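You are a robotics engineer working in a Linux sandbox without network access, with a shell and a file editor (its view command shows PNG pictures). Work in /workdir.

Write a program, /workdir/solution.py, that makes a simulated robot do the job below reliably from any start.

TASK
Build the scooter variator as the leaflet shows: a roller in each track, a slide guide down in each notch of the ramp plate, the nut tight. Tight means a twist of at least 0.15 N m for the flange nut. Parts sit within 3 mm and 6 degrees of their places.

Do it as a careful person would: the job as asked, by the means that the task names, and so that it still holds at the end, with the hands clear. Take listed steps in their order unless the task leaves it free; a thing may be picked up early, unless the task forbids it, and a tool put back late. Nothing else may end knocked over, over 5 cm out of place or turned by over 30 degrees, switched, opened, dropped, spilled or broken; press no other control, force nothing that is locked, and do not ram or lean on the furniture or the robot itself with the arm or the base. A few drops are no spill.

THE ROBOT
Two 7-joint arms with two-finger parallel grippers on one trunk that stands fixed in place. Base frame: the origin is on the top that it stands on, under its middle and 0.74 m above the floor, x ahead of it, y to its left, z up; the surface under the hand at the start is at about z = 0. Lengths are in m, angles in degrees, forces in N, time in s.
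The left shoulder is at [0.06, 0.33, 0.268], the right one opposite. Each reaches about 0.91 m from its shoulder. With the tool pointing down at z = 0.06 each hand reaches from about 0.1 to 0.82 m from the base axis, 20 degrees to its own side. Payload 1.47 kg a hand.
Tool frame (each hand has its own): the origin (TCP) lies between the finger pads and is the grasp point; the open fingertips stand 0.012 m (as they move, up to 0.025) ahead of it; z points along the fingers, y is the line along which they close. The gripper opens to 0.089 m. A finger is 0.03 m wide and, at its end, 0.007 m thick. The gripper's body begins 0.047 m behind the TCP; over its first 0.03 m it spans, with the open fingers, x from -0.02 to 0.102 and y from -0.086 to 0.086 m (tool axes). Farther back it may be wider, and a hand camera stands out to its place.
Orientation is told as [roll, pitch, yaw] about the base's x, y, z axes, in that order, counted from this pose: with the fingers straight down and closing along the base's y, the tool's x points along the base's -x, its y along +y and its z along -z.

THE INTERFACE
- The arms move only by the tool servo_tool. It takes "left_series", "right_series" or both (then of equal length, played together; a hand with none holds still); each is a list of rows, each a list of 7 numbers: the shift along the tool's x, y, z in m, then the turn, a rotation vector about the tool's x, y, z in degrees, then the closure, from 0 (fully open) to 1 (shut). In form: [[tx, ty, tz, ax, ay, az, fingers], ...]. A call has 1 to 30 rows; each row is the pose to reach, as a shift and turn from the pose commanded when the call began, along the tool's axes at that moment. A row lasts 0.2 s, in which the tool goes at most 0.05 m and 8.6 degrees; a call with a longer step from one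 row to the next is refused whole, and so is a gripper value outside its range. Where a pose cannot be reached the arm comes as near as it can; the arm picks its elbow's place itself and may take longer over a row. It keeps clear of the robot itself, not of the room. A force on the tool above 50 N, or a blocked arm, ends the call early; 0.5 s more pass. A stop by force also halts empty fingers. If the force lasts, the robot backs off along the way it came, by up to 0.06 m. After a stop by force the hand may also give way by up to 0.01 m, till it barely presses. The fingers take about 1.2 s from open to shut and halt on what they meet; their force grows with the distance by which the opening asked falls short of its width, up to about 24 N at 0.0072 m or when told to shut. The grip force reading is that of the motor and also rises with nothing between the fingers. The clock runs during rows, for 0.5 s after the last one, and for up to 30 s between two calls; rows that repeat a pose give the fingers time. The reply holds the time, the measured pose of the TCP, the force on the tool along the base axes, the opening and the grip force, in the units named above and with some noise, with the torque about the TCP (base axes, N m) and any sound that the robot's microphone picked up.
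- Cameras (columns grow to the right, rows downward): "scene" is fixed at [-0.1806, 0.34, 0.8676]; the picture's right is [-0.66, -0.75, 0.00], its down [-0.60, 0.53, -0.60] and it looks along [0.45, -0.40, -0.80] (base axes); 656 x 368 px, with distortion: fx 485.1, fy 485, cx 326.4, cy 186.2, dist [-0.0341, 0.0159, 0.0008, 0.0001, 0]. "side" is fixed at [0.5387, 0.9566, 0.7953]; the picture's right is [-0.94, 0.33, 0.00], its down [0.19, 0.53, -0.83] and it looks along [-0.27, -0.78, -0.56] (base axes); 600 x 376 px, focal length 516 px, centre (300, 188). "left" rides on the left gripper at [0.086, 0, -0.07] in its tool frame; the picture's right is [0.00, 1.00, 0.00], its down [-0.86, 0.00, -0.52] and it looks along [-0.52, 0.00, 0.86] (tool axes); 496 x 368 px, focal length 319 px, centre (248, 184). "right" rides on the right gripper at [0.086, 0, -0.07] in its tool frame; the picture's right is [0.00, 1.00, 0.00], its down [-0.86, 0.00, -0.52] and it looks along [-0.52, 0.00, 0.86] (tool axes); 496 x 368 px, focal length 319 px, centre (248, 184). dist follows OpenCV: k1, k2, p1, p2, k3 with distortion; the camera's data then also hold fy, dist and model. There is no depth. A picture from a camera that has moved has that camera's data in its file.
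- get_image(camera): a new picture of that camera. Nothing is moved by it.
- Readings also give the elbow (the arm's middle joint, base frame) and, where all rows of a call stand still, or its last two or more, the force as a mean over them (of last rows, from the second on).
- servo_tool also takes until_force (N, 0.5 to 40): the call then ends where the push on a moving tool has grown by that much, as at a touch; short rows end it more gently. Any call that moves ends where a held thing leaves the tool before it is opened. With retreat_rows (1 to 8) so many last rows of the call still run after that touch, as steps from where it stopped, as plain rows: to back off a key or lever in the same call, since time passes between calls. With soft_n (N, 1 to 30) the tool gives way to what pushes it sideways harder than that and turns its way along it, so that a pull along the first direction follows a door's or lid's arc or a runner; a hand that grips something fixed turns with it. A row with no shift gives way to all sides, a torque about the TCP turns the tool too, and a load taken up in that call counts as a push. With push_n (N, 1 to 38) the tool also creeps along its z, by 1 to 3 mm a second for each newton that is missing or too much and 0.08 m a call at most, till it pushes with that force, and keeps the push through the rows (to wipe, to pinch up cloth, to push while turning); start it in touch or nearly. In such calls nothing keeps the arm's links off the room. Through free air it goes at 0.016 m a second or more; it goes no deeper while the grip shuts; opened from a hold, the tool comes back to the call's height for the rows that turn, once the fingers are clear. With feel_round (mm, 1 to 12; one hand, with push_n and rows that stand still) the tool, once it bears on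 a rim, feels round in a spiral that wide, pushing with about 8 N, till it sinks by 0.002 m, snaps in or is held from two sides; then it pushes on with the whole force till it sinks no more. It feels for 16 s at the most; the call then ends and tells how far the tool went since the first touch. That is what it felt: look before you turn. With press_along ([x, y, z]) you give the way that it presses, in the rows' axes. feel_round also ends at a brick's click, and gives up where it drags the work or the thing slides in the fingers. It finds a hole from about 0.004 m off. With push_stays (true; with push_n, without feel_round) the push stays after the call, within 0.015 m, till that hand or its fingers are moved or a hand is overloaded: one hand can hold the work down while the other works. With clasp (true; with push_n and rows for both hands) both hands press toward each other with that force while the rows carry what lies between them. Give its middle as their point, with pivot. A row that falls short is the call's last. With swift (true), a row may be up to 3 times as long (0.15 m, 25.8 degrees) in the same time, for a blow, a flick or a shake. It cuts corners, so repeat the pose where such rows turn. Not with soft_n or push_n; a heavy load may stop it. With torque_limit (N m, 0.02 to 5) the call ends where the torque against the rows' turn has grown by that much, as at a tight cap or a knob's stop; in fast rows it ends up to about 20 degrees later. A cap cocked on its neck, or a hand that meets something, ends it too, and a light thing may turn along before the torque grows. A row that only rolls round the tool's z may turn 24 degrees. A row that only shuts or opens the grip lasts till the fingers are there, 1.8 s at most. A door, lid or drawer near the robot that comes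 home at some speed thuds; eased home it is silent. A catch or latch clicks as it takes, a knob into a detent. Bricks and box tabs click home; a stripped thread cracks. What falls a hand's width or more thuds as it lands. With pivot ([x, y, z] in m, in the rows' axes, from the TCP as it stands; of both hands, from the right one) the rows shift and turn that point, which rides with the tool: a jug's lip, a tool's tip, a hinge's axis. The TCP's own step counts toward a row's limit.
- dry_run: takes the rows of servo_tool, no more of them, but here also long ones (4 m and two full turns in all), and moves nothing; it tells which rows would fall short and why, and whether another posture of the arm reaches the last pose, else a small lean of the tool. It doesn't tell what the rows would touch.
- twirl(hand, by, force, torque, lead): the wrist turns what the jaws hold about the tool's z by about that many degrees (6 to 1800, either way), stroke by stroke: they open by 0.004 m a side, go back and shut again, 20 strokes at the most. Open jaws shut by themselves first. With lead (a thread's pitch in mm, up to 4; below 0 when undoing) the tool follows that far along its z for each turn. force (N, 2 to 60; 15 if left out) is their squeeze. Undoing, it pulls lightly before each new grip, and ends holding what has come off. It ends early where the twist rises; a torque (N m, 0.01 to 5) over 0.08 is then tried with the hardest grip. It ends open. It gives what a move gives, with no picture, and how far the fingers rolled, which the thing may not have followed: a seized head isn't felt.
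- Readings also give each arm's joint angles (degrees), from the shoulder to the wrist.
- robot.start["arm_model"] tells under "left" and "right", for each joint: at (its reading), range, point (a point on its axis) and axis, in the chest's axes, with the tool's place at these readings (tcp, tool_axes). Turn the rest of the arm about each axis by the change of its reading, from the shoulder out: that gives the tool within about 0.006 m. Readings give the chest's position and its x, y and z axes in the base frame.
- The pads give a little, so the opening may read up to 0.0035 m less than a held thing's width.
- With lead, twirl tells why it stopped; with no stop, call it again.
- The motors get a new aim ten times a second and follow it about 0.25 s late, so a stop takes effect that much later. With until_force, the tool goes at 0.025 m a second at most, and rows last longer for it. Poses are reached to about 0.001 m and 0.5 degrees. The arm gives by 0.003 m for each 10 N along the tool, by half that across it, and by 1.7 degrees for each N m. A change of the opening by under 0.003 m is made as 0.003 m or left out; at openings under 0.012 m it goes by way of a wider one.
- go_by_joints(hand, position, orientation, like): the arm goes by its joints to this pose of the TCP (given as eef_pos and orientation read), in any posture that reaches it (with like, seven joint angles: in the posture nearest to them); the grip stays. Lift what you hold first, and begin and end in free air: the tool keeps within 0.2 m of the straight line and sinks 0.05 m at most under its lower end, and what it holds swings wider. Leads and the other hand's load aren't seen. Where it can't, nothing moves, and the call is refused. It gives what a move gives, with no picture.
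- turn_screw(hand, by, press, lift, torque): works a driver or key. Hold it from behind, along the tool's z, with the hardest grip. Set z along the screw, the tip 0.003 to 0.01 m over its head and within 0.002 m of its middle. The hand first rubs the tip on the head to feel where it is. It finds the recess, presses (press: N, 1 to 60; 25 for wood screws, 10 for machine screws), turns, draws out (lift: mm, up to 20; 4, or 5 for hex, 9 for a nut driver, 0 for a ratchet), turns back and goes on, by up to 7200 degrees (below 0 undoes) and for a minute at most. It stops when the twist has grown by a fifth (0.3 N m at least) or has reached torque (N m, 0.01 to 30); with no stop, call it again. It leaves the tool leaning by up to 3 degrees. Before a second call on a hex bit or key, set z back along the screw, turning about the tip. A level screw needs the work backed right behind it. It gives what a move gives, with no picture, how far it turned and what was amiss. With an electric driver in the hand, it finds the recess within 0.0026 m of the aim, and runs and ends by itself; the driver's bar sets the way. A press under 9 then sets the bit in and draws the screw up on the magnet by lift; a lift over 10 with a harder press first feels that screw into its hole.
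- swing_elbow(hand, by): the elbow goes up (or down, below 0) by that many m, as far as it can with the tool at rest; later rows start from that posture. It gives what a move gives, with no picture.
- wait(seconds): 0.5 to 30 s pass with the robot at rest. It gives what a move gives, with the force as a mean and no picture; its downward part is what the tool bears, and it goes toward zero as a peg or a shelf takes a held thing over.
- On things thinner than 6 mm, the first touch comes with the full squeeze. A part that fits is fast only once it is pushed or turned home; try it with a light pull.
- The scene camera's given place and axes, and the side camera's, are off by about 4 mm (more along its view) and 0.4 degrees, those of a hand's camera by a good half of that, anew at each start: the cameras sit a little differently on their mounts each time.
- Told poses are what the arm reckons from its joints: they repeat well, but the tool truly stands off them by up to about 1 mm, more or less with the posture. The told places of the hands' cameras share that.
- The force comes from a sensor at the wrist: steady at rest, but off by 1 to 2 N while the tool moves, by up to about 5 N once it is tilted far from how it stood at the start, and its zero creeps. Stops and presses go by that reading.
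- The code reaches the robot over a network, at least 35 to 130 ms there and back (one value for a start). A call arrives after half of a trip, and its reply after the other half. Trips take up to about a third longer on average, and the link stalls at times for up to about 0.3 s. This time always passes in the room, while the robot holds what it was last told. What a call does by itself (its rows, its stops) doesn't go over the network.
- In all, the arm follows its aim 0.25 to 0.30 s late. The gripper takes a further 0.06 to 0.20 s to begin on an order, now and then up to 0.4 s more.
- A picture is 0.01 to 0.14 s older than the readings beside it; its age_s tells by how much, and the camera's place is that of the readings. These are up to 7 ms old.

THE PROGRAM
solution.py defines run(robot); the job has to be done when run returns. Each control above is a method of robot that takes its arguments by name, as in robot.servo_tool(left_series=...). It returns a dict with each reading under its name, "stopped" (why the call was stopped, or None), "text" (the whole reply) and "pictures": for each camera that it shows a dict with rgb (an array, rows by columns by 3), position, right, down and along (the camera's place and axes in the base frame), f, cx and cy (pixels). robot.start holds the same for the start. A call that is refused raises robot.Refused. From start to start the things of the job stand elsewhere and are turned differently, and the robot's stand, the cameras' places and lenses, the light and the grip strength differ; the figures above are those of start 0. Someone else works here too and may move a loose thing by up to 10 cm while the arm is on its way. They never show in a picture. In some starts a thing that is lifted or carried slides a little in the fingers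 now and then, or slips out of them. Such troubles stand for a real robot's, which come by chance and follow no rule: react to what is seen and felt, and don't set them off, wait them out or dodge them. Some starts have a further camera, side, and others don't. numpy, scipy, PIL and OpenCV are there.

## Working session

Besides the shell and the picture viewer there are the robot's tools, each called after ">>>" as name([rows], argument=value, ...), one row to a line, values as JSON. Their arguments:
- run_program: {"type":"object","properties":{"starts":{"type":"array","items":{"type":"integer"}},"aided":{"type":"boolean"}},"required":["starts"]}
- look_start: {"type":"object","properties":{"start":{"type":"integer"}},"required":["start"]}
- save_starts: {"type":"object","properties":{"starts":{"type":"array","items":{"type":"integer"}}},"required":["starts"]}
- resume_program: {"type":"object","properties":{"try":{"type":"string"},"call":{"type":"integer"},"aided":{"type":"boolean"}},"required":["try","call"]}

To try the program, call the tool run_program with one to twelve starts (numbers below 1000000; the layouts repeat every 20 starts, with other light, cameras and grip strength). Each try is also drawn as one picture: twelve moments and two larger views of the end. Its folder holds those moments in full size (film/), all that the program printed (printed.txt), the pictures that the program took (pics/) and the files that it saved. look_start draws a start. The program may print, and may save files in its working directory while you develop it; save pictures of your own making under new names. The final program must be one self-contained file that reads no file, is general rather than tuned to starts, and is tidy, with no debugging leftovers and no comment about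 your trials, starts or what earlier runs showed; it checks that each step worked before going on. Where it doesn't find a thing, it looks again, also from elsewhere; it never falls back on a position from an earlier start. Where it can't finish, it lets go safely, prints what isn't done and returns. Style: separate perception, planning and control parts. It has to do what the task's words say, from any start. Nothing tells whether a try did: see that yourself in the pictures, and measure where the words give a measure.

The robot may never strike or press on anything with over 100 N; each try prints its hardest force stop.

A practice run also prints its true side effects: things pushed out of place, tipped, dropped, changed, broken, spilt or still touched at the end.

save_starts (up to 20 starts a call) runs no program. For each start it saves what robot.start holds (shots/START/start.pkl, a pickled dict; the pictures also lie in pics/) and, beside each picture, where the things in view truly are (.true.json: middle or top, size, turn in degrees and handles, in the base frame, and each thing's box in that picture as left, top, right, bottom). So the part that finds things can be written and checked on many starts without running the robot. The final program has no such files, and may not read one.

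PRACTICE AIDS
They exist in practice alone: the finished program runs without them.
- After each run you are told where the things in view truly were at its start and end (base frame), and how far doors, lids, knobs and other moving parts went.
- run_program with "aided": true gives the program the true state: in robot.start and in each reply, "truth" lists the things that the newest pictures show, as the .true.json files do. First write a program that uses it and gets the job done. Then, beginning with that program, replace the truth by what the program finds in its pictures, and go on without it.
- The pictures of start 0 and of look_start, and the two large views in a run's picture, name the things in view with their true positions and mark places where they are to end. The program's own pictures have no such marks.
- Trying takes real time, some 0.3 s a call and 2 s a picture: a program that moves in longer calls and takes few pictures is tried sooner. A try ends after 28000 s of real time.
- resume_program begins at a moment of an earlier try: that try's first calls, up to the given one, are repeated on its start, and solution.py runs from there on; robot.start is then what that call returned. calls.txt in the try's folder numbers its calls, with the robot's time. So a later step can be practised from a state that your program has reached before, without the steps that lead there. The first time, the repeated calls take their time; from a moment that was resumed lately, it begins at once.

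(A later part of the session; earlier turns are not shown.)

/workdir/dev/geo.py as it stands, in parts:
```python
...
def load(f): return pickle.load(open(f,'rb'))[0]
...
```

View /workdir/tmp/td_side.png

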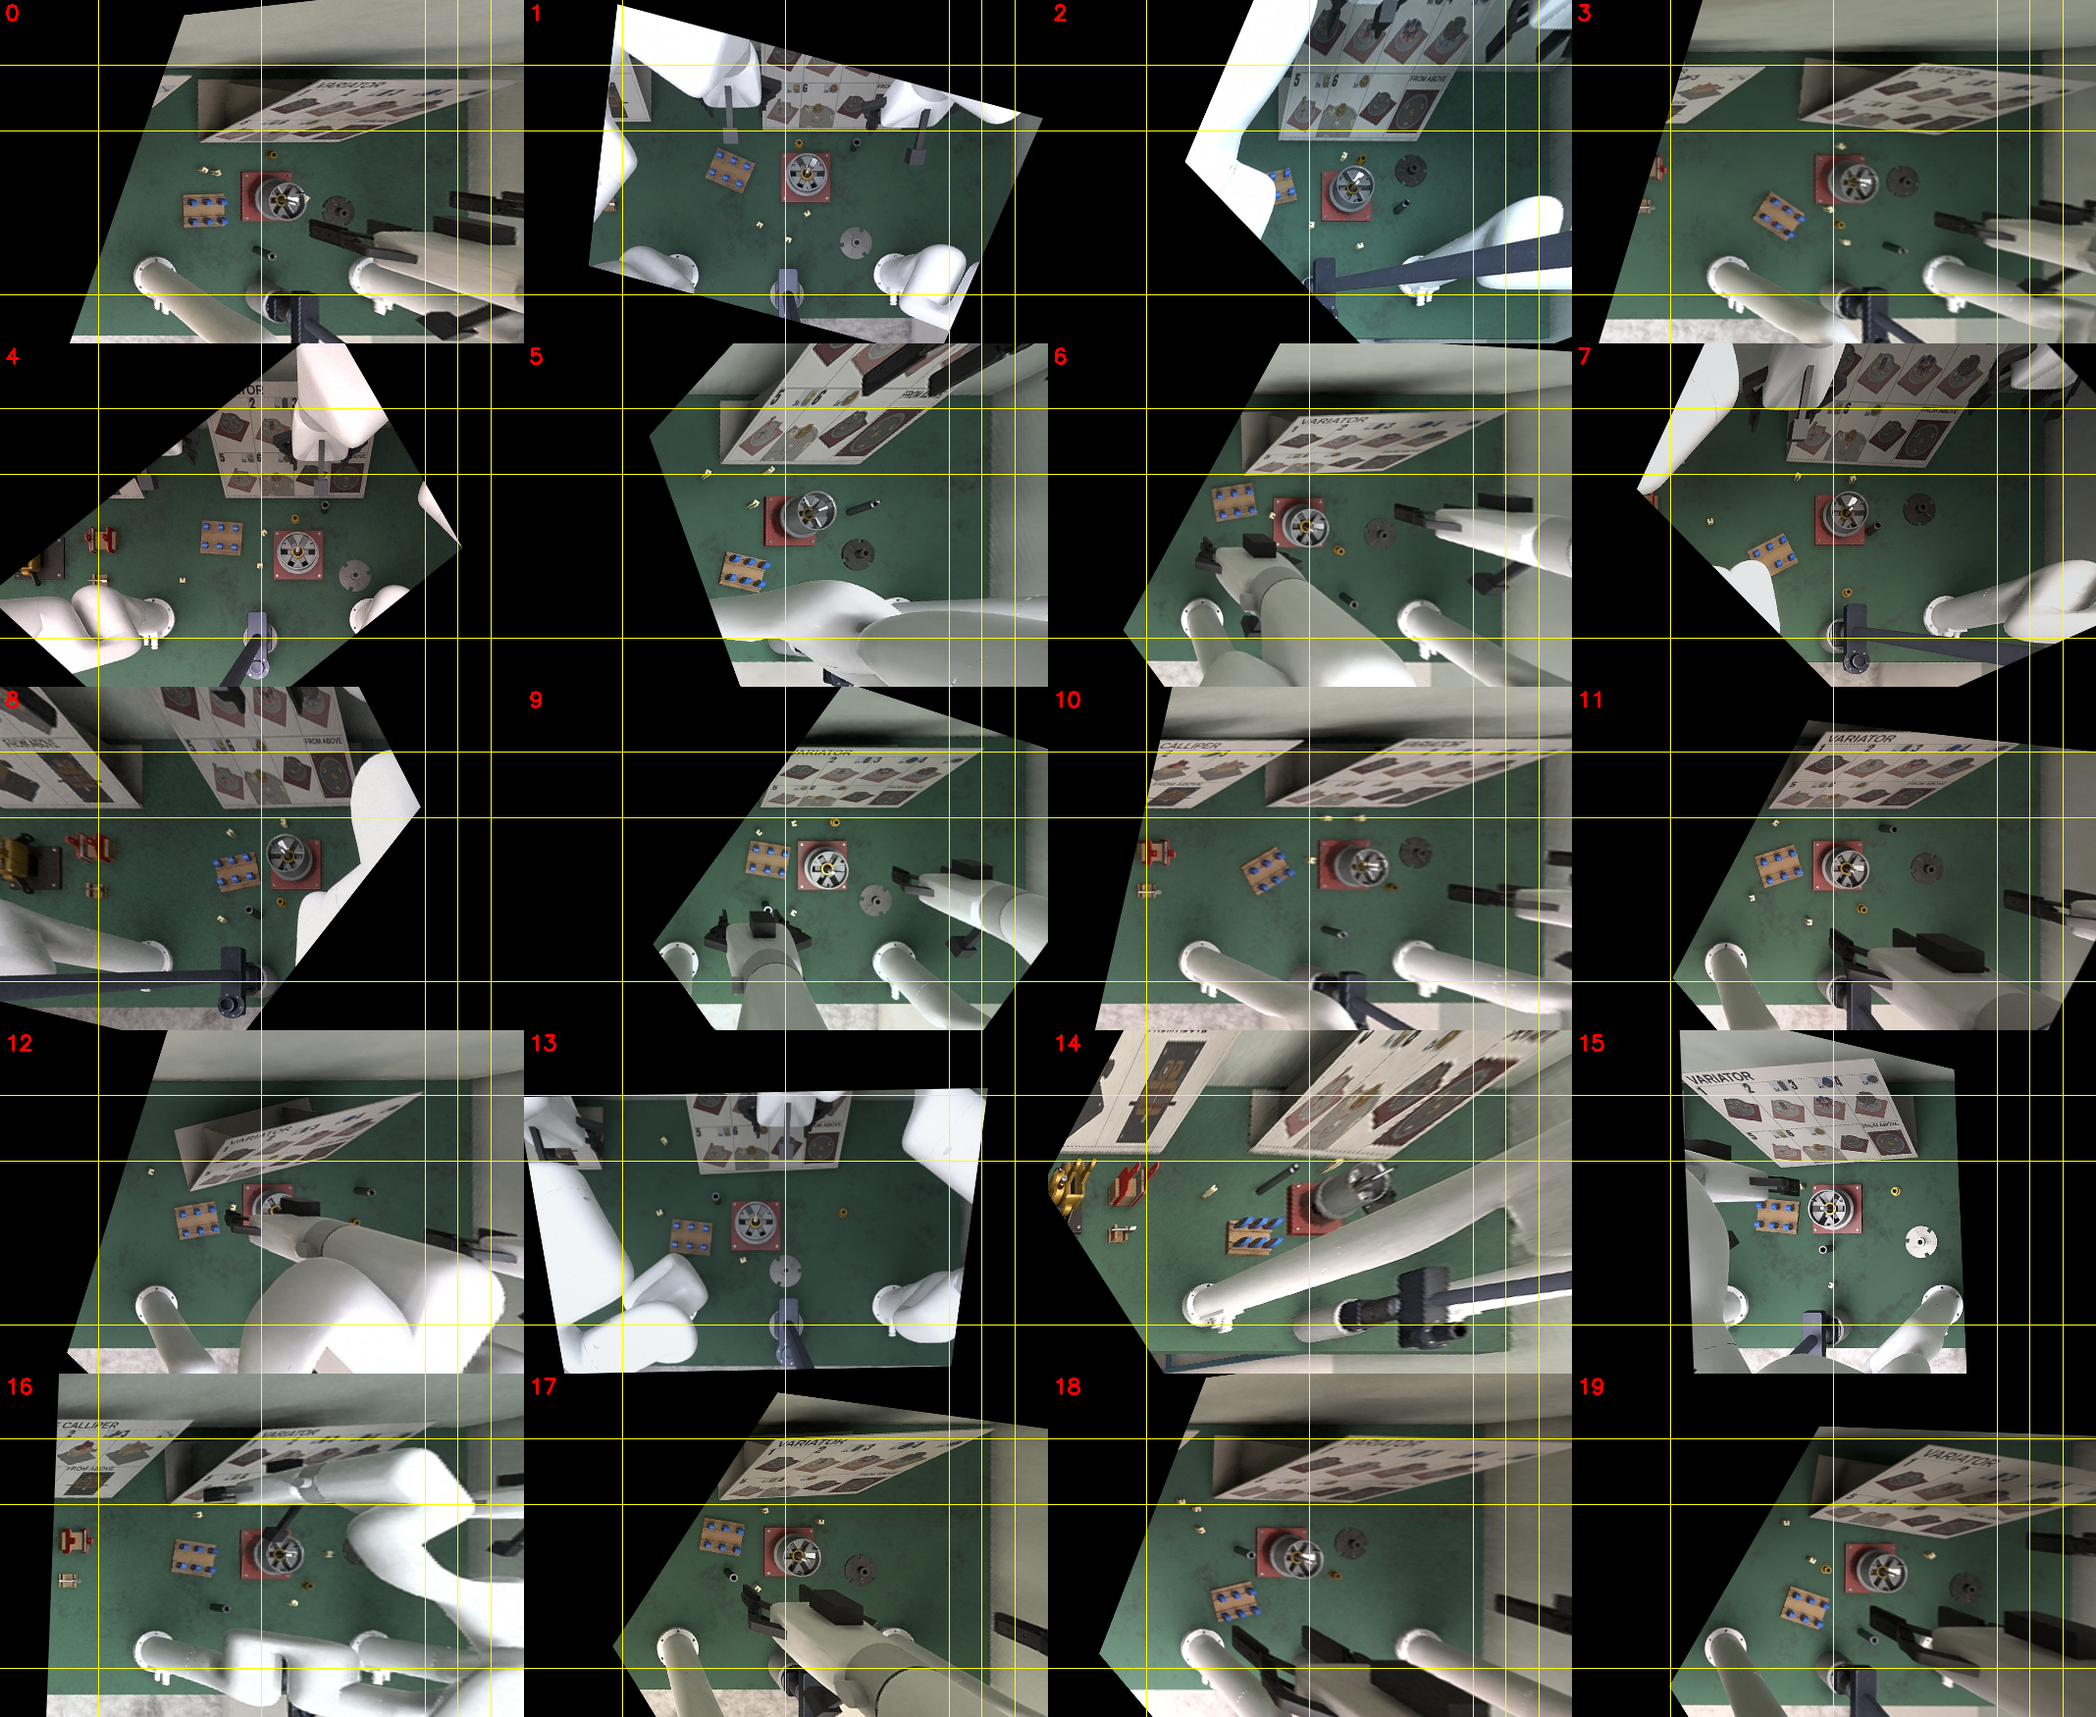

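View /workdir/tmp/td_scene.png

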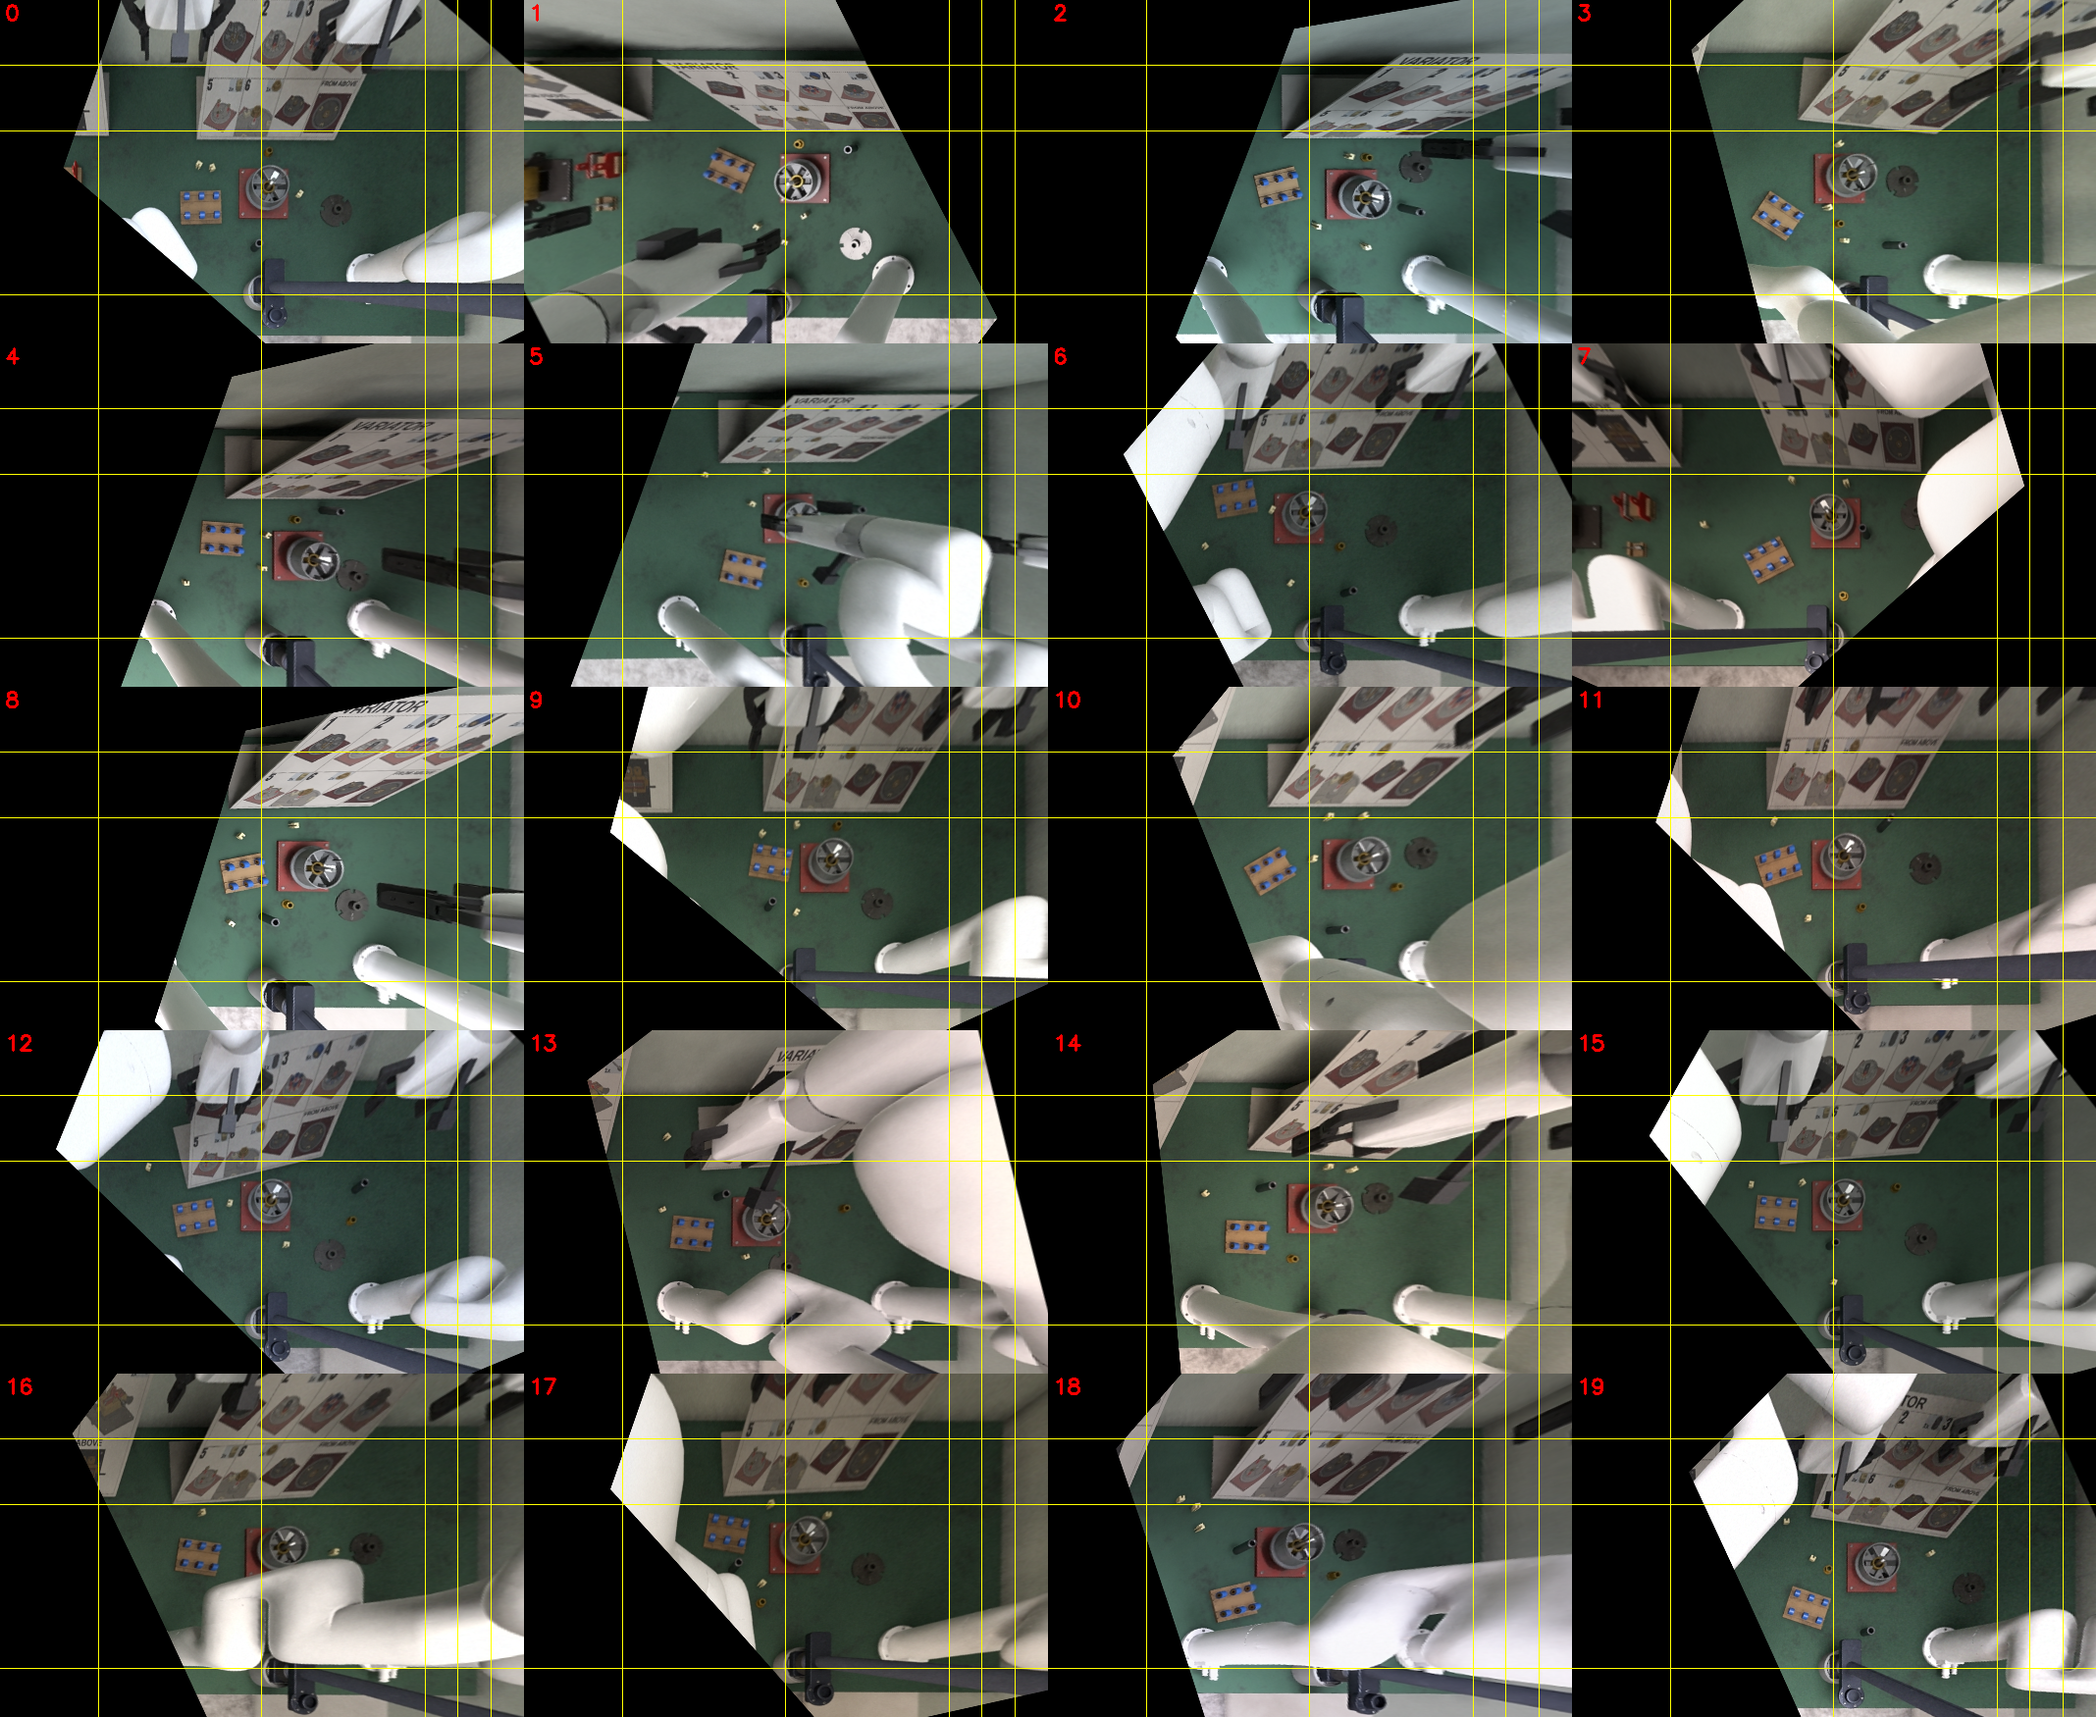

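```bash
cd /workdir; mkdir -p dev/src; cat > dev/k0.py <<'E'
import numpy as np, cv2, pickle
from scipy.spatial.transform import Rotation
DOWN=np.diag([-1.,1.,-1.])
def wrap(a,period=360.): return (a+period/2)%period-period/2
def turn(yaw): return Rotation.from_euler('z',yaw,degrees=True).as_matrix()
class Chain:
    def __init__(self,start,hand):
        m=start['arm_model'][hand]; chest=np.array(start['chest axes']); origin=np.array(start['chest position'])
        self.at=np.array(m['at']); self.low,self.high=np.array(m['range']).T
        self.points=np.array(m['point']+[m['tcp']])@chest+origin
        ax=np.array(m['axis'])@chest; self.axes=ax/np.linalg.norm(ax,axis=1)[:,None]
        self.tool=Rotation.from_matrix((np.array(m['tool_axes'])@chest).T).as_matrix()
        self.shoulder=self.points[0]
    def forward(self,q):
        q=np.atleast_2d(q); R=np.tile(np.eye(3),(len(q),1,1)); pts=[np.tile(self.points[0],(len(q),1))]; axes=[]
        for j in range(7):
            axes.append(R@self.axes[j])
            R=R@Rotation.from_rotvec(np.outer(q[:,j]-self.at[j],self.axes[j]),degrees=True).as_matrix()
            pts.append(pts[-1]+R@(self.points[j+1]-self.points[j]))
        return np.stack(pts,1),np.stack(axes,1),R@self.tool
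    def postures(self,p,R,swivels=(0,)):
        d=p-self.shoulder; az=np.degrees(np.arctan2(d[1],d[0]))
        q=np.array([[az*np.sign(self.axes[0,2])-0.7*s,-20. if s else 0.,s,130.,0.,50.,0.] for s in swivels]); free=[0,1,3,4,5,6]
        for it in range(60):
            pts,ax,T=self.forward(q)
            if it==0:
                q[:,6]=np.degrees((Rotation.from_matrix(R@T.transpose(0,2,1)).as_rotvec()*ax[:,6]).sum(1)); continue
            err=np.hstack([p-pts[:,7],0.2*Rotation.from_matrix(R@T.transpose(0,2,1)).as_rotvec()])
            if abs(err).max()<1e-5: break
            J=np.concatenate([np.cross(ax,pts[:,7:]-pts[:,:7]),0.2*ax],2)[:,free]
            dq=np.degrees(np.linalg.solve(J@J.transpose(0,2,1)+1e-4*np.eye(6),J@err[...,None])[...,0])
            q[:,free]+=dq/np.maximum(1,abs(dq).max(1,keepdims=True)/15)
            q[:,6]=wrap(q[:,6]); q[:,:6]=np.clip(q[:,:6],self.low[:6]+3,self.high[:6]-3)
        return q[abs(err).max(1)<3e-4]
E
cat > tmp/t4.py <<'E'
import sys; sys.path.insert(0,'dev')
from k0 import *
import time
np.set_printoptions(precision=3,suppress=True,linewidth=160)
st=pickle.load(open('shots/0/start.pkl','rb'))
C=Chain(st,'right')
for p in [(0.179,-0.27,0.03),(0.179,-0.27,0.13),(0.156,-0.213,0.03),(0.243,-0.41,0.03),(0.305,-0.01,0.08),(0.14,0.02,0.05),(0.33,-0.39,0.25),(0.33,-0.33,0.32)]:
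    t=time.time(); q=C.postures(np.array(p),turn(180)@DOWN,(0,20,-20,40,-40,60,-60,80,-80,100,-100)); t=time.time()-t
    print(p,round(t,3)); pts,ax,T=C.forward(q) if len(q) else (None,)*3
    for i in range(len(q)): print('  ',q[i].round(0),'elbow',pts[i,3],'wrist',pts[i,4])
E
python3 tmp/t4.py
```

```text
(0.179, -0.27, 0.03) 0.016
(0.179, -0.27, 0.13) 0.015
(0.156, -0.213, 0.03) 0.015
(0.243, -0.41, 0.03) 0.015
   [-74. -69.  80. 176.  79.  70. -71.] elbow [ 0.037 -0.056  0.381] wrist [ 0.218 -0.338  0.277]
   [ 27. -69. -80. 176. -79.  70.  23.] elbow [-0.157 -0.5    0.381] wrist [ 0.173 -0.44   0.277]
   [-153.   69.  100.  176.  -79.   70.   23.] elbow [-0.157 -0.5    0.381] wrist [ 0.173 -0.44   0.277]
   [ 106.   69. -100.  176.   79.   70.  -71.] elbow [ 0.037 -0.056  0.381] wrist [ 0.218 -0.338  0.277]
(0.305, -0.01, 0.08) 0.003
   [ 53.   2.   0. 142.   0.  36.  53.] elbow [ 0.099 -0.28   0.559] wrist [ 0.259 -0.07   0.327]
   [ 32.   2.  20. 142.  -1.  36.  54.] elbow [ 0.102 -0.282  0.559] wrist [ 0.26  -0.071  0.327]
   [ 73.   2. -20. 142.   1.  36.  52.] elbow [ 0.095 -0.277  0.559] wrist [ 0.258 -0.07   0.327]
   [ 12.   3.  40. 142.  -3.  36.  55.] elbow [ 0.106 -0.285  0.559] wrist [ 0.261 -0.072  0.327]
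   [ 93.   3. -40. 142.   3.  36.  50.] elbow [ 0.091 -0.274  0.559] wrist [ 0.256 -0.069  0.327]
   [ -8.   4.  60. 142.  -6.  36.  57.] elbow [ 0.114 -0.292  0.558] wrist [ 0.264 -0.074  0.327]
   [113.   4. -60. 142.   6.  36.  48.] elbow [ 0.083 -0.268  0.558] wrist [ 0.254 -0.066  0.327]
   [-28.  14.  80. 141. -22.  38.  69.] elbow [ 0.154 -0.322  0.55 ] wrist [ 0.278 -0.081  0.327]
   [134.  14. -80. 141.  22.  38.  36.] elbow [ 0.043 -0.237  0.55 ] wrist [ 0.244 -0.055  0.327]
   [-46. -14. 100. 141.  22.  38.  36.] elbow [ 0.043 -0.237  0.55 ] wrist [ 0.244 -0.055  0.327]
   [ 152.  -14. -100.  141.  -22.   38.   69.] elbow [ 0.154 -0.322  0.55 ] wrist [ 0.278 -0.081  0.327]
(0.14, 0.02, 0.05) 0.015
   [ 77.  -0.   0. 152.   0.  28.  77.] elbow [ 0.072 -0.28   0.561] wrist [ 0.123 -0.054  0.297]
   [ 57.  -0.  20. 152.   0.  28.  77.] elbow [ 0.071 -0.28   0.561] wrist [ 0.123 -0.054  0.297]
   [ 97.  -0. -20. 152.  -0.  28.  77.] elbow [ 0.072 -0.28   0.561] wrist [ 0.123 -0.054  0.297]
   [ 37.  -0.  40. 152.   0.  28.  77.] elbow [ 0.071 -0.28   0.561] wrist [ 0.123 -0.054  0.297]
   [117.  -0. -40. 152.  -0.  28.  77.] elbow [ 0.072 -0.28   0.561] wrist [ 0.123 -0.054  0.297]
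   [ 17.  -0.  60. 152.   1.  28.  77.] elbow [ 0.07  -0.279  0.561] wrist [ 0.123 -0.054  0.297]
   [137.  -0. -60. 152.  -1.  28.  78.] elbow [ 0.073 -0.28   0.561] wrist [ 0.124 -0.054  0.297]
   [ -3.  -1.  80. 152.   2.  28.  76.] elbow [ 0.067 -0.279  0.561] wrist [ 0.121 -0.054  0.297]
   [157.  -1. -80. 152.  -2.  28.  78.] elbow [ 0.076 -0.281  0.561] wrist [ 0.125 -0.055  0.297]
   [-23.   1. 100. 152.  -2.  28.  78.] elbow [ 0.076 -0.281  0.561] wrist [ 0.125 -0.055  0.297]
(0.33, -0.39, 0.25) 0.015
   [-13. -40.   0. 148.   0.  73. -13.] elbow [-0.086 -0.298  0.525] wrist [ 0.256 -0.374  0.497]
   [-38. -43.  20. 147.  14.  75. -27.] elbow [-0.059 -0.215  0.515] wrist [ 0.262 -0.356  0.497]
   [ 13. -43. -20. 147. -14.  75.   2.] elbow [-0.097 -0.384  0.515] wrist [ 0.254 -0.392  0.497]
   [-68. -56.  40. 145.  33.  85. -46.] elbow [ 0.008 -0.112  0.464] wrist [ 0.278 -0.335  0.497]
   [ 43. -56. -40. 145. -33.  85.  21.] elbow [-0.079 -0.506  0.464] wrist [ 0.259 -0.418  0.497]
(0.33, -0.33, 0.32) 0.015
   [  0. -41.   0. 137.   0.  85.   0.] elbow [-0.094 -0.33   0.522] wrist [ 0.254 -0.33   0.567]
   [-30. -45.  20. 136.  14.  87. -17.] elbow [-0.08  -0.228  0.51 ] wrist [ 0.257 -0.308  0.567]
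   [ 30. -45. -20. 136. -14.  87.  17.] elbow [-0.08  -0.433  0.51 ] wrist [ 0.257 -0.352  0.567]
```

```bash
cd /workdir; python3 - <<'E'
s=open('dev/k0.py').read()
s=s.replace("def postures(self,p,R,swivels=(0,)):","def postures(self,p,R,wrists=(0,)):")
s=s.replace("q=np.array([[az*np.sign(self.axes[0,2])-0.7*s,-20. if s else 0.,s,130.,0.,50.,0.] for s in swivels]); free=[0,1,3,4,5,6]",
"q=np.array([[az*np.sign(self.axes[0,2]),-10.,0.,140.,s,-30. if s else 50.,0.] for s in wrists]); free=[0,1,2,3,5,6]")
open('dev/k0.py','w').write(s)
s=open('tmp/t4.py').read()
s=s.replace("(0,20,-20,40,-40,60,-60,80,-80,100,-100)","(0,130,-130,150,-150,165,-165)")
open('tmp/t4.py','w').write(s)
E
python3 tmp/t4.py
```

```text
(0.179, -0.27, 0.03) 0.014
   [108. -29. -59. 173. 130. -33. -82.] elbow [ 0.14  -0.428  0.537] wrist [ 0.169 -0.195  0.277]
   [ -55.  -29.   59.  173. -130.  -33.  136.] elbow [ 0.028 -0.207  0.537] wrist [ 0.234 -0.323  0.277]
   [  90.  -16.  -48.  169.  150.  -25. -109.] elbow [ 0.1   -0.379  0.559] wrist [ 0.204 -0.198  0.277]
   [ -37.  -16.   48.  169. -150.  -25.  163.] elbow [ 0.044 -0.269  0.559] wrist [ 0.252 -0.292  0.277]
   [  67.  -11.  -32.  167.  165.  -23. -131.] elbow [ 0.082 -0.351  0.564] wrist [ 0.229 -0.213  0.277]
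   [ -13.  -11.   32.  167. -165.  -23. -175.] elbow [ 0.056 -0.3    0.564] wrist [ 0.255 -0.264  0.277]
(0.179, -0.27, 0.13) 0.015
   [128. -82. -51. 171. 130. -88. -58.] elbow [ 0.27  -0.529  0.34 ] wrist [ 0.139 -0.205  0.377]
   [ -75.  -82.   51.  171. -130.  -88.  112.] elbow [ 0.024 -0.044  0.34 ] wrist [ 0.207 -0.341  0.377]
   [  89.  -44.  -37.  164.  150.  -57. -102.] elbow [ 0.089 -0.503  0.508] wrist [ 0.195 -0.196  0.377]
   [ -35.  -44.   37.  164. -150.  -57.  156.] elbow [-0.063 -0.205  0.508] wrist [ 0.248 -0.301  0.377]
   [  60.  -33.  -21.  162.  165.  -50. -128.] elbow [ 0.019 -0.442  0.541] wrist [ 0.226 -0.21   0.377]
   [  -7.  -33.   21.  162. -165.  -50. -178.] elbow [-0.054 -0.298  0.541] wrist [ 0.255 -0.268  0.377]
(0.156, -0.213, 0.03) 0.013
   [137. -27. -66. 169. 130. -32. -62.] elbow [ 0.175 -0.373  0.539] wrist [ 0.12  -0.146  0.277]
   [ -35.  -27.   66.  169. -130.  -32.  163.] elbow [-0.004 -0.226  0.539] wrist [ 0.229 -0.235  0.277]
   [123. -14. -59. 165. 150. -25. -87.] elbow [ 0.123 -0.345  0.559] wrist [ 0.152 -0.137  0.277]
   [ -22.  -14.   59.  165. -150.  -25. -171.] elbow [ 0.034 -0.271  0.558] wrist [ 0.231 -0.201  0.277]
   [ 103.   -8.  -45.  164.  165.  -23. -108.] elbow [ 0.098 -0.327  0.563] wrist [ 0.18  -0.141  0.277]
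   [  -2.   -8.   45.  164. -165.  -23. -150.] elbow [ 0.056 -0.293  0.563] wrist [ 0.222 -0.175  0.277]
(0.243, -0.41, 0.03) 0.013
   [  77.  -25.  -85.  160.  130.  -33. -142.] elbow [ 0.085 -0.458  0.535] wrist [ 0.303 -0.363  0.277]
   [-125.  -25.   85.  160. -130.  -33.   95.] elbow [ 0.171 -0.261  0.535] wrist [ 0.249 -0.486  0.277]
   [  80.  -13.  -93.  156.  150.  -27. -166.] elbow [ 0.1   -0.407  0.553] wrist [ 0.317 -0.391  0.277]
   [-127.  -13.   93.  156. -150.  -27.  118.] elbow [ 0.143 -0.307  0.553] wrist [ 0.279 -0.477  0.277]
   [  90.   -7. -108.  154.  165.  -25.  176.] elbow [ 0.11  -0.38   0.557] wrist [ 0.319 -0.416  0.277]
   [-138.   -7.  108.  154. -165.  -25.  137.] elbow [ 0.131 -0.333  0.557] wrist [ 0.299 -0.462  0.277]
(0.305, -0.01, 0.08) 0.013
   [ 52.   2.   0. 142.   0.  36.  53.] elbow [ 0.099 -0.28   0.559] wrist [ 0.259 -0.07   0.327]
   [ -81.  -45.  112.  112. -130.  -59. -172.] elbow [ 0.072 -0.103  0.46 ] wrist [0.38  0.001 0.327]
   [  20.   33.   45.  109.  150.  -50. -100.] elbow [ 0.227 -0.23   0.493] wrist [0.318 0.065 0.327]
   [  85.   33.  -45.  109. -150.  -50. -155.] elbow [ 0.113 -0.143  0.493] wrist [0.374 0.022 0.327]
   [  35.   28.   24.  108.  165.  -47. -114.] elbow [ 0.196 -0.21   0.504] wrist [0.335 0.06  0.327]
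   [  70.   28.  -24.  108. -165.  -47. -141.] elbow [ 0.141 -0.167  0.504] wrist [0.364 0.038 0.327]
(0.14, 0.02, 0.05) 0.013
   [ 77.  -0.  -0. 152.   0.  28.  77.] elbow [ 0.072 -0.28   0.561] wrist [ 0.123 -0.054  0.297]
   [ -54.  -40.  114.  124. -130.  -50. -151.] elbow [-0.022 -0.137  0.479] wrist [0.207 0.057 0.297]
   [ 43.  29.  44. 121. 150. -42. -73.] elbow [ 0.162 -0.185  0.507] wrist [0.118 0.093 0.297]
   [ 111.   29.  -44.  121. -150.  -42. -133.] elbow [ 0.032 -0.155  0.507] wrist [0.191 0.076 0.297]
   [ 59.  24.  23. 119. 165. -39. -88.] elbow [ 0.127 -0.179  0.515] wrist [0.137 0.096 0.297]
   [  95.   24.  -23.  119. -165.  -39. -118.] elbow [ 0.065 -0.165  0.515] wrist [0.175 0.087 0.297]
(0.33, -0.39, 0.25) 0.013
   [-13. -40.  -0. 148.   0.  73. -12.] elbow [-0.086 -0.298  0.525] wrist [ 0.256 -0.374  0.497]
   [  75.  -33.  -62.  125.  150.  -74. -154.] elbow [ 0.069 -0.476  0.527] wrist [ 0.398 -0.356  0.497]
   [-100.  -33.   62.  125. -150.  -74.  129.] elbow [ 0.13  -0.202  0.527] wrist [ 0.377 -0.449  0.497]
   [  53.  -17.  -54.  123.  165.  -68. -173.] elbow [ 0.06  -0.402  0.557] wrist [ 0.405 -0.381  0.497]
   [ -79.  -17.   54.  123. -165.  -68.  148.] elbow [ 0.09  -0.265  0.557] wrist [ 0.395 -0.43   0.497]
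(0.33, -0.33, 0.32) 0.013
   [  0. -41.  -0. 137.   0.  85.   0.] elbow [-0.094 -0.33   0.522] wrist [ 0.254 -0.33   0.567]
   [  90.  -37.  -56.  117.  150.  -87. -138.] elbow [ 0.104 -0.483  0.52 ] wrist [ 0.386 -0.279  0.567]
   [ -90.  -37.   56.  117. -150.  -87.  138.] elbow [ 0.104 -0.177  0.52 ] wrist [ 0.386 -0.381  0.567]
   [  64.  -20.  -48.  114.  165.  -80. -159.] elbow [ 0.066 -0.408  0.555] wrist [ 0.401 -0.303  0.567]
   [ -64.  -20.   48.  114. -165.  -80.  159.] elbow [ 0.066 -0.253  0.555] wrist [ 0.401 -0.357  0.567]
```

```bash
cd /workdir; cat > dev/a1.py <<'E'
def tip(w):
    y=0.035465-(0.089-w)/2
    return 0.012+np.sqrt(0.055**2-y*y)-0.042039
class Arm:
    def __init__(s,robot,hand):
        s.r=robot; s.h=hand; s.last=robot.start; s.chain=Chain(MODEL,hand); s.g=0 if robot.start[hand+'_gripper_width']>0.088 else 1-robot.start[hand+'_gripper_width']/0.089
    def read(s,k): return np.array(s.last[s.h+'_'+k])
    @property
    def p(s): return s.read('eef_pos')
    @property
    def R(s): return Rotation.from_euler('xyz',s.read('orientation'),degrees=True).as_matrix()@DOWN
    def show(s,tag=''):
        o=s.last;h=s.h
        print(tag,'t',o['t'],h[0],o[h+'_eef_pos'],o[h+'_orientation'],'F',o[h+'_wrist_force'],'w',o[h+'_gripper_width'],'J',np.round(o[h+'_joint angles']).astype(int).tolist(),o['stopped'] or '')
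    def go(s,p,yaw,wrist=0):
        q=s.chain.postures(np.array(p),turn(yaw)@DOWN,(wrist,))[0]
        s.last=s.r.go_by_joints(hand=s.h,position=[float(v) for v in p],orientation=[0,0,float(wrap(yaw))],like=[float(v) for v in q]); s.show('go '+str(q.round().astype(int).tolist()))
    def move(s,p=None,yaw=None,w=None,step=0.04,hold=0,**kw):
        if w is not None: s.g=1-w/0.089
        d=np.zeros(3) if p is None else s.R.T@(np.array(p)-s.p)
        a=np.zeros(3) if yaw is None else Rotation.from_matrix(s.R.T@turn(yaw)@DOWN).as_rotvec(degrees=True)
        n=min(30-hold,max(1,int(np.ceil(max(np.linalg.norm(d)/step,np.linalg.norm(a)/8)))))
        rows=[[*map(float,d*(i+1)/n),*map(float,a*(i+1)/n),float(s.g)] for i in range(n)]
        s.last=s.r.servo_tool(**{s.h+'_series':rows+[rows[-1]]*hold},**kw); s.show('mv '+(str(np.round(p,4).tolist()) if p is not None else ''))
    def snap(s,name,cam=None):
        o=s.r.get_image(camera=cam or s.h); P=o['pictures'][cam or s.h]
        pickle.dump((P,{k:v for k,v in o.items() if k!='pictures'},{k:v for k,v in s.last.items() if k!='pictures'}),open(name+'.pkl','wb'))
        cv2.imwrite(name+'.png',P['rgb'][...,::-1]); return o
MODEL=pickle.load(open('/workdir/shots/0/start.pkl','rb')) if False else None
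def truth(robot,name):
    t=[t for t in robot.get_image(camera='scene')['truth'] if t['name']==name]
    print([(x['centre'],x['yaw'],x['tilt']) for x in t]); return t
E
python3 - <<'E'
import pickle
st=pickle.load(open('/workdir/shots/0/start.pkl','rb'))
m={k:st[k] for k in ('arm_model','chest axes','chest position')}
open('/workdir/dev/model0.py','w').write('MODEL='+repr(m)+'\n')
E
cat > dev/e5.py <<'E'
def pick(A,xy,ztip,yaw,w,name,wrist=0):
    A.go([*xy,0.13],yaw,wrist); A.move(w=w+0.012)
    A.move([*xy,ztip+0.025+0.03],yaw); A.move([*xy,ztip+0.025+0.03],yaw); A.snap(name+'_pre')
    A.move([*xy,ztip+0.025],yaw,step=0.01)
    A.move(w=0); A.snap(name+'_grip')
    A.move([*xy,0.13],yaw,step=0.02)
def place(A,xy,ztip,yaw,w,name,above=0.02,F=8):
    A.go([*xy,0.14],yaw)
    A.move([*xy,ztip+0.025+above],yaw); A.move([*xy,ztip+0.025+above],yaw);  A.snap(name+'_over')
    A.move([*xy,ztip+0.025],yaw,step=0.002,until_force=F,hold=2)
    A.snap(name+'_in')
    A.move(w=w+0.005)
    A.move([*xy,0.13],yaw,step=0.02); A.snap(name+'_done')
def run(robot):
    L=Arm(robot,'left'); R=Arm(robot,'right')
    C=np.array([0.305,-0.010])
    R.go([0.257,-0.235,0.13],180); R.move([0.257,-0.235,0.06],hold=2)
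    t=truth(robot,'ramp plate')[0]
    R.move([0.257,-0.235,0.13])
    yaw=t['yaw']+90
    R.go([0.28,-0.25,0.15],yaw)
    R.go([0.28,-0.25,0.15],yaw,165)
    pick(R,t['centre'][:2],0.005,yaw,0.028,'plate',165)
    R.go([0.28,-0.25,0.15],yaw,165)
    R.go([0.28,-0.25,0.15],yaw)
    place(R,C,0.055,60+90,0.028,'plate',above=0.035)
    truth(robot,'ramp plate')
    pick(R,[0.3017,-0.1172],0.009,58-180,0.016,'guide0')
    place(R,C+0.0415*np.array([0.5,0.866]),0.057,60-180,0.016,'guide0')
    truth(robot,'slide guide')
    R.go([0.33,-0.39,0.25],180)
    pick(L,[0.379,0.148],0.009,114,0.016,'guide1')
    place(L,C+0.0415*np.array([-1,0]),0.057,180,0.016,'guide1')
    truth(robot,'slide guide')
    pick(L,[0.387,0.188],0.009,-32+180,0.016,'guide2')
    place(L,C+0.0415*np.array([0.5,-0.866]),0.057,120,0.016,'guide2')
    truth(robot,'slide guide')
    L.go([0.33,0.39,0.25],180)
    pick(R,[0.4325,-0.025],0.003,-1,0.019,'nut')
    R.go([*C,0.14],-60)
    R.move([*C,0.003+0.025+0.077+0.005],-60); R.move([*C,0.003+0.025+0.077+0.005],-60); R.snap('nut_over')
    R.move([*C,0.003+0.025+0.066],-60,step=0.001,until_force=4,hold=2); R.snap('nut_on')
    truth(robot,'flange nut')
E
cat dev/k0.py dev/a1.py dev/model0.py dev/e5.py > solution.py; sed -n 100,112p runs/004_start0/calls.txt | cut -c1-150
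```

```text
100 133.0 s servo_tool
101 137.4 s servo_tool
102 138.9 s servo_tool
103 138.9 s get_image
104 142.1 s servo_tool
105 142.2 s get_image
106 143.6 s servo_tool
107 144.8 s servo_tool
108 144.9 s get_image
109 149.4 s servo_tool
110 150.8 s servo_tool
111 152.0 s servo_tool
112 152.1 s get_image
```

>>> resume_program(try="004_start0", call=109, aided=true)

```text
start 0: the program crashed; ended at 172 s after 17 calls; force stops 0; side effects: va plate is still touched; picture: runs/007_start0/film.png
truly, at the start (base frame, m): steel sleeve middle [0.141, 0.016, 0.021], turned -122.0 degrees; roller weight middle [0.232, 0.224, 0.016], turned 2.0 degrees; roller weight middle [0.233, 0.18, 0.016], turned 2.0 degrees; roller weight middle [0.235, 0.136, 0.016], turned 2.0 degrees; roller weight middle [0.289, 0.226, 0.016], turned -178.0 degrees; roller weight middle [0.291, 0.182, 0.016], turned -178.0 degrees; roller weight middle [0.292, 0.138, 0.016], turned -178.0 degrees; ramp plate middle [0.257, -0.235, 0.007], turned 82.0 degrees; slide guide middle [0.302, -0.117, 0.009], turned 58.0 degrees; slide guide middle [0.379, 0.148, 0.009], turned 114.0 degrees; slide guide middle [0.387, 0.188, 0.009], turned 148.0 degrees; flange nut middle [0.433, -0.025, 0.006], turned -31.0 degrees; leaflet middle [0.566, -0.015, 0.133], turned -90.0 degrees; roller board middle [0.262, 0.181, 0.004], turned -88.0 degrees; new brake pad middle [0.345, 0.556, 0.031], turned -90.0 degrees
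truly, at the end (base frame, m): steel sleeve middle [0.305, -0.01, 0.029], turned -126.0 degrees; roller weight middle [0.281, 0.004, 0.04], turned 150.0 degrees; roller weight middle [0.306, 0.018, 0.04], turned 90.0 degrees; roller weight middle [0.329, 0.004, 0.04], turned -149.0 degrees; roller weight middle [0.329, -0.024, 0.04], turned -29.0 degrees; roller weight middle [0.305, -0.037, 0.04], turned -88.0 degrees; roller weight middle [0.281, -0.024, 0.04], turned 30.0 degrees; ramp plate middle [0.28, -0.25, 0.127], turned 79.0 degrees; slide guide middle [0.302, -0.117, 0.009], turned 58.0 degrees; slide guide middle [0.379, 0.148, 0.009], turned 114.0 degrees; slide guide middle [0.387, 0.188, 0.009], turned 148.0 degrees; flange nut middle [0.433, -0.025, 0.006], turned -31.0 degrees; roller board middle [0.262, 0.181, 0.004], turned -88.0 degrees; leaflet middle [0.566, -0.015, 0.133], turned -90.0 degrees
1299] [0.0, 0.1, 180.0] F [0.0, -0.2, -0.4] w 0.0292 J [25, -49, 1, 172, 1, 57, 25] 
go [20, -46, 0, 167, 0, 59, 31] t 157.2 r [0.28, -0.2504, 0.1502] [-0.1, 0.0, 168.9] F [-0.6, 0.2, -0.3] w 0.0292 J [20, -46, 0, 168, 0, 59, 31] 
go [76, -16, -47, 142, 165, -50, -130] t 161.8 r [0.2795, -0.2501, 0.1503] [0.1, 0.0, 169.0] F [-0.5, 0.0, -0.5] w 0.0292 J [78, -17, -48, 142, 164, -50, -128] 
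go [60, -33, -21, 162, 165, -50, -117] t 163.2 r [0.1789, -0.2702, 0.1294] [-0.2, 0.0, 168.8] F [-0.5, 0.0, -0.4] w 0.0292 J [62, -33, -23, 162, 164, -50, -115] 
mv  t 164.4 r [0.179, -0.2702, 0.1298] [-0.1, -0.1, 168.9] F [-0.5, 0.1, -0.5] w 0.0404 J [62, -33, -23, 162, 164, -50, -116] 
mv [0.179, -0.27, 0.06] t 165.7 r [0.1787, -0.2703, 0.0604] [0.2, 0.3, 168.9] F [-0.4, 0.1, -0.5] w 0.0404 J [65, -20, -28, 167, 162, -32, -115] 
mv [0.179, -0.27, 0.06] t 166.5 r [0.1791, -0.2697, 0.0595] [0.0, -0.2, 169.4] F [-0.6, 0.0, -0.4] w 0.0404 J [66, -19, -29, 167, 162, -32, -116] 
mv [0.179, -0.27, 0.03] t 167.8 r [0.1793, -0.2698, 0.0302] [0.0, -0.1, 168.9] F [-0.5, -0.1, -0.2] w 0.0404 J [69, -11, -34, 167, 165, -23, -120] 
mv  t 169.3 r [0.1794, -0.2699, 0.0302] [0.0, -0.1, 168.9] F [-0.5, -0.7, 0.8] w 0.028 J [69, -11, -34, 167, 164, -23, -120] 
mv [0.179, -0.27, 0.13] t 171.0 r [0.1789, -0.2708, 0.1304] [-0.1, -0.1, 168.9] F [-0.5, -0.1, -2.6] w 0.028 J [63, -34, -23, 162, 164, -50, -115] 
go [76, -16, -47, 142, 165, -50, -130] t 172.3 r [0.2806, -0.2498, 0.1503] [0.0, -0.1, 169.0] F [-0.7, 0.0, -2.6] w 0.028 J [76, -16, -48, 142, 165, -50, -130] 
Traceback (most recent call last):
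  File "solution.py", line 92, in run
    R.go([0.28,-0.25,0.15],yaw)
    ~~~~^^^^^^^^^^^^^^^^^^^^^^^
  File "solution.py", line 51, in go
    s.last=s.r.go_by_joints(hand=s.h,position=[float(v) for v in p],orientation=[0,0,float(wrap(yaw))],like=[float(v) for v in q]); s.show('go '+str(q.round().astype(int).tolist()))
           ~~~~~~~~~~~~~~~~^^^^^^^^^^^^^^^^^^^^^^^^^^^^^^^^^^^^^^^^^^^^^^^^^^^^^^^^^^^^^^^^^^^^^^^^^^^^^^^^^^^^^^^^^^^^^^^^^^^^^^^
Refused: it found no way there; nothing moved
```

```bash
cd /workdir; cat runs/007_start0/printed.txt | head -20; cat runs/007_start0/calls.txt | tail -20
```

```text
go [26, -49, 0, 172, 0, 57, 26] t 153.8 r [0.2569, -0.2351, 0.1296] [0.1, 0.0, 179.9] F [-0.6, 0.0, -0.4] w 0.0292 J [25, -49, 1, 172, 1, 57, 25] 
mv [0.257, -0.235, 0.06] t 155.2 r [0.2568, -0.2352, 0.0608] [0.0, 0.0, -180.0] F [-0.4, 0.1, -0.4] w 0.0292 J [25, -34, 1, 178, 1, 36, 25] 
[([0.179, -0.27, 0.007], 79.0, 0)]
mv [0.257, -0.235, 0.13] t 156.3 r [0.2564, -0.2351, 0.1299] [0.0, 0.1, 180.0] F [0.0, -0.2, -0.4] w 0.0292 J [25, -49, 1, 172, 1, 57, 25] 
go [20, -46, 0, 167, 0, 59, 31] t 157.2 r [0.28, -0.2504, 0.1502] [-0.1, 0.0, 168.9] F [-0.6, 0.2, -0.3] w 0.0292 J [20, -46, 0, 168, 0, 59, 31] 
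go [76, -16, -47, 142, 165, -50, -130] t 161.8 r [0.2795, -0.2501, 0.1503] [0.1, 0.0, 169.0] F [-0.5, 0.0, -0.5] w 0.0292 J [78, -17, -48, 142, 164, -50, -128] 
go [60, -33, -21, 162, 165, -50, -117] t 163.2 r [0.1789, -0.2702, 0.1294] [-0.2, 0.0, 168.8] F [-0.5, 0.0, -0.4] w 0.0292 J [62, -33, -23, 162, 164, -50, -115] 
mv  t 164.4 r [0.179, -0.2702, 0.1298] [-0.1, -0.1, 168.9] F [-0.5, 0.1, -0.5] w 0.0404 J [62, -33, -23, 162, 164, -50, -116] 
mv [0.179, -0.27, 0.06] t 165.7 r [0.1787, -0.2703, 0.0604] [0.2, 0.3, 168.9] F [-0.4, 0.1, -0.5] w 0.0404 J [65, -20, -28, 167, 162, -32, -115] 
mv [0.179, -0.27, 0.06] t 166.5 r [0.1791, -0.2697, 0.0595] [0.0, -0.2, 169.4] F [-0.6, 0.0, -0.4] w 0.0404 J [66, -19, -29, 167, 162, -32, -116] 
mv [0.179, -0.27, 0.03] t 167.8 r [0.1793, -0.2698, 0.0302] [0.0, -0.1, 168.9] F [-0.5, -0.1, -0.2] w 0.0404 J [69, -11, -34, 167, 165, -23, -120] 
mv  t 169.3 r [0.1794, -0.2699, 0.0302] [0.0, -0.1, 168.9] F [-0.5, -0.7, 0.8] w 0.028 J [69, -11, -34, 167, 164, -23, -120] 
mv [0.179, -0.27, 0.13] t 171.0 r [0.1789, -0.2708, 0.1304] [-0.1, -0.1, 168.9] F [-0.5, -0.1, -2.6] w 0.028 J [63, -34, -23, 162, 164, -50, -115] 
go [76, -16, -47, 142, 165, -50, -130] t 172.3 r [0.2806, -0.2498, 0.1503] [0.0, -0.1, 169.0] F [-0.7, 0.0, -2.6] w 0.028 J [76, -16, -48, 142, 165, -50, -130] 
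Traceback (most recent call last):
  File "solution.py", line 92, in run
106 143.6 s servo_tool
107 144.8 s servo_tool
108 144.9 s get_image
109 149.4 s servo_tool
110 153.8 s go_by_joints
111 155.2 s servo_tool
112 155.2 s get_image
113 156.3 s servo_tool
114 157.2 s go_by_joints
115 161.8 s go_by_joints
116 163.2 s go_by_joints
117 164.4 s servo_tool
118 165.7 s servo_tool
119 166.5 s servo_tool
120 166.6 s get_image
121 167.8 s servo_tool
122 169.3 s servo_tool
123 169.3 s get_image
124 171.0 s servo_tool
125 172.3 s go_by_joints
```

View /workdir/runs/007_start0/film.png

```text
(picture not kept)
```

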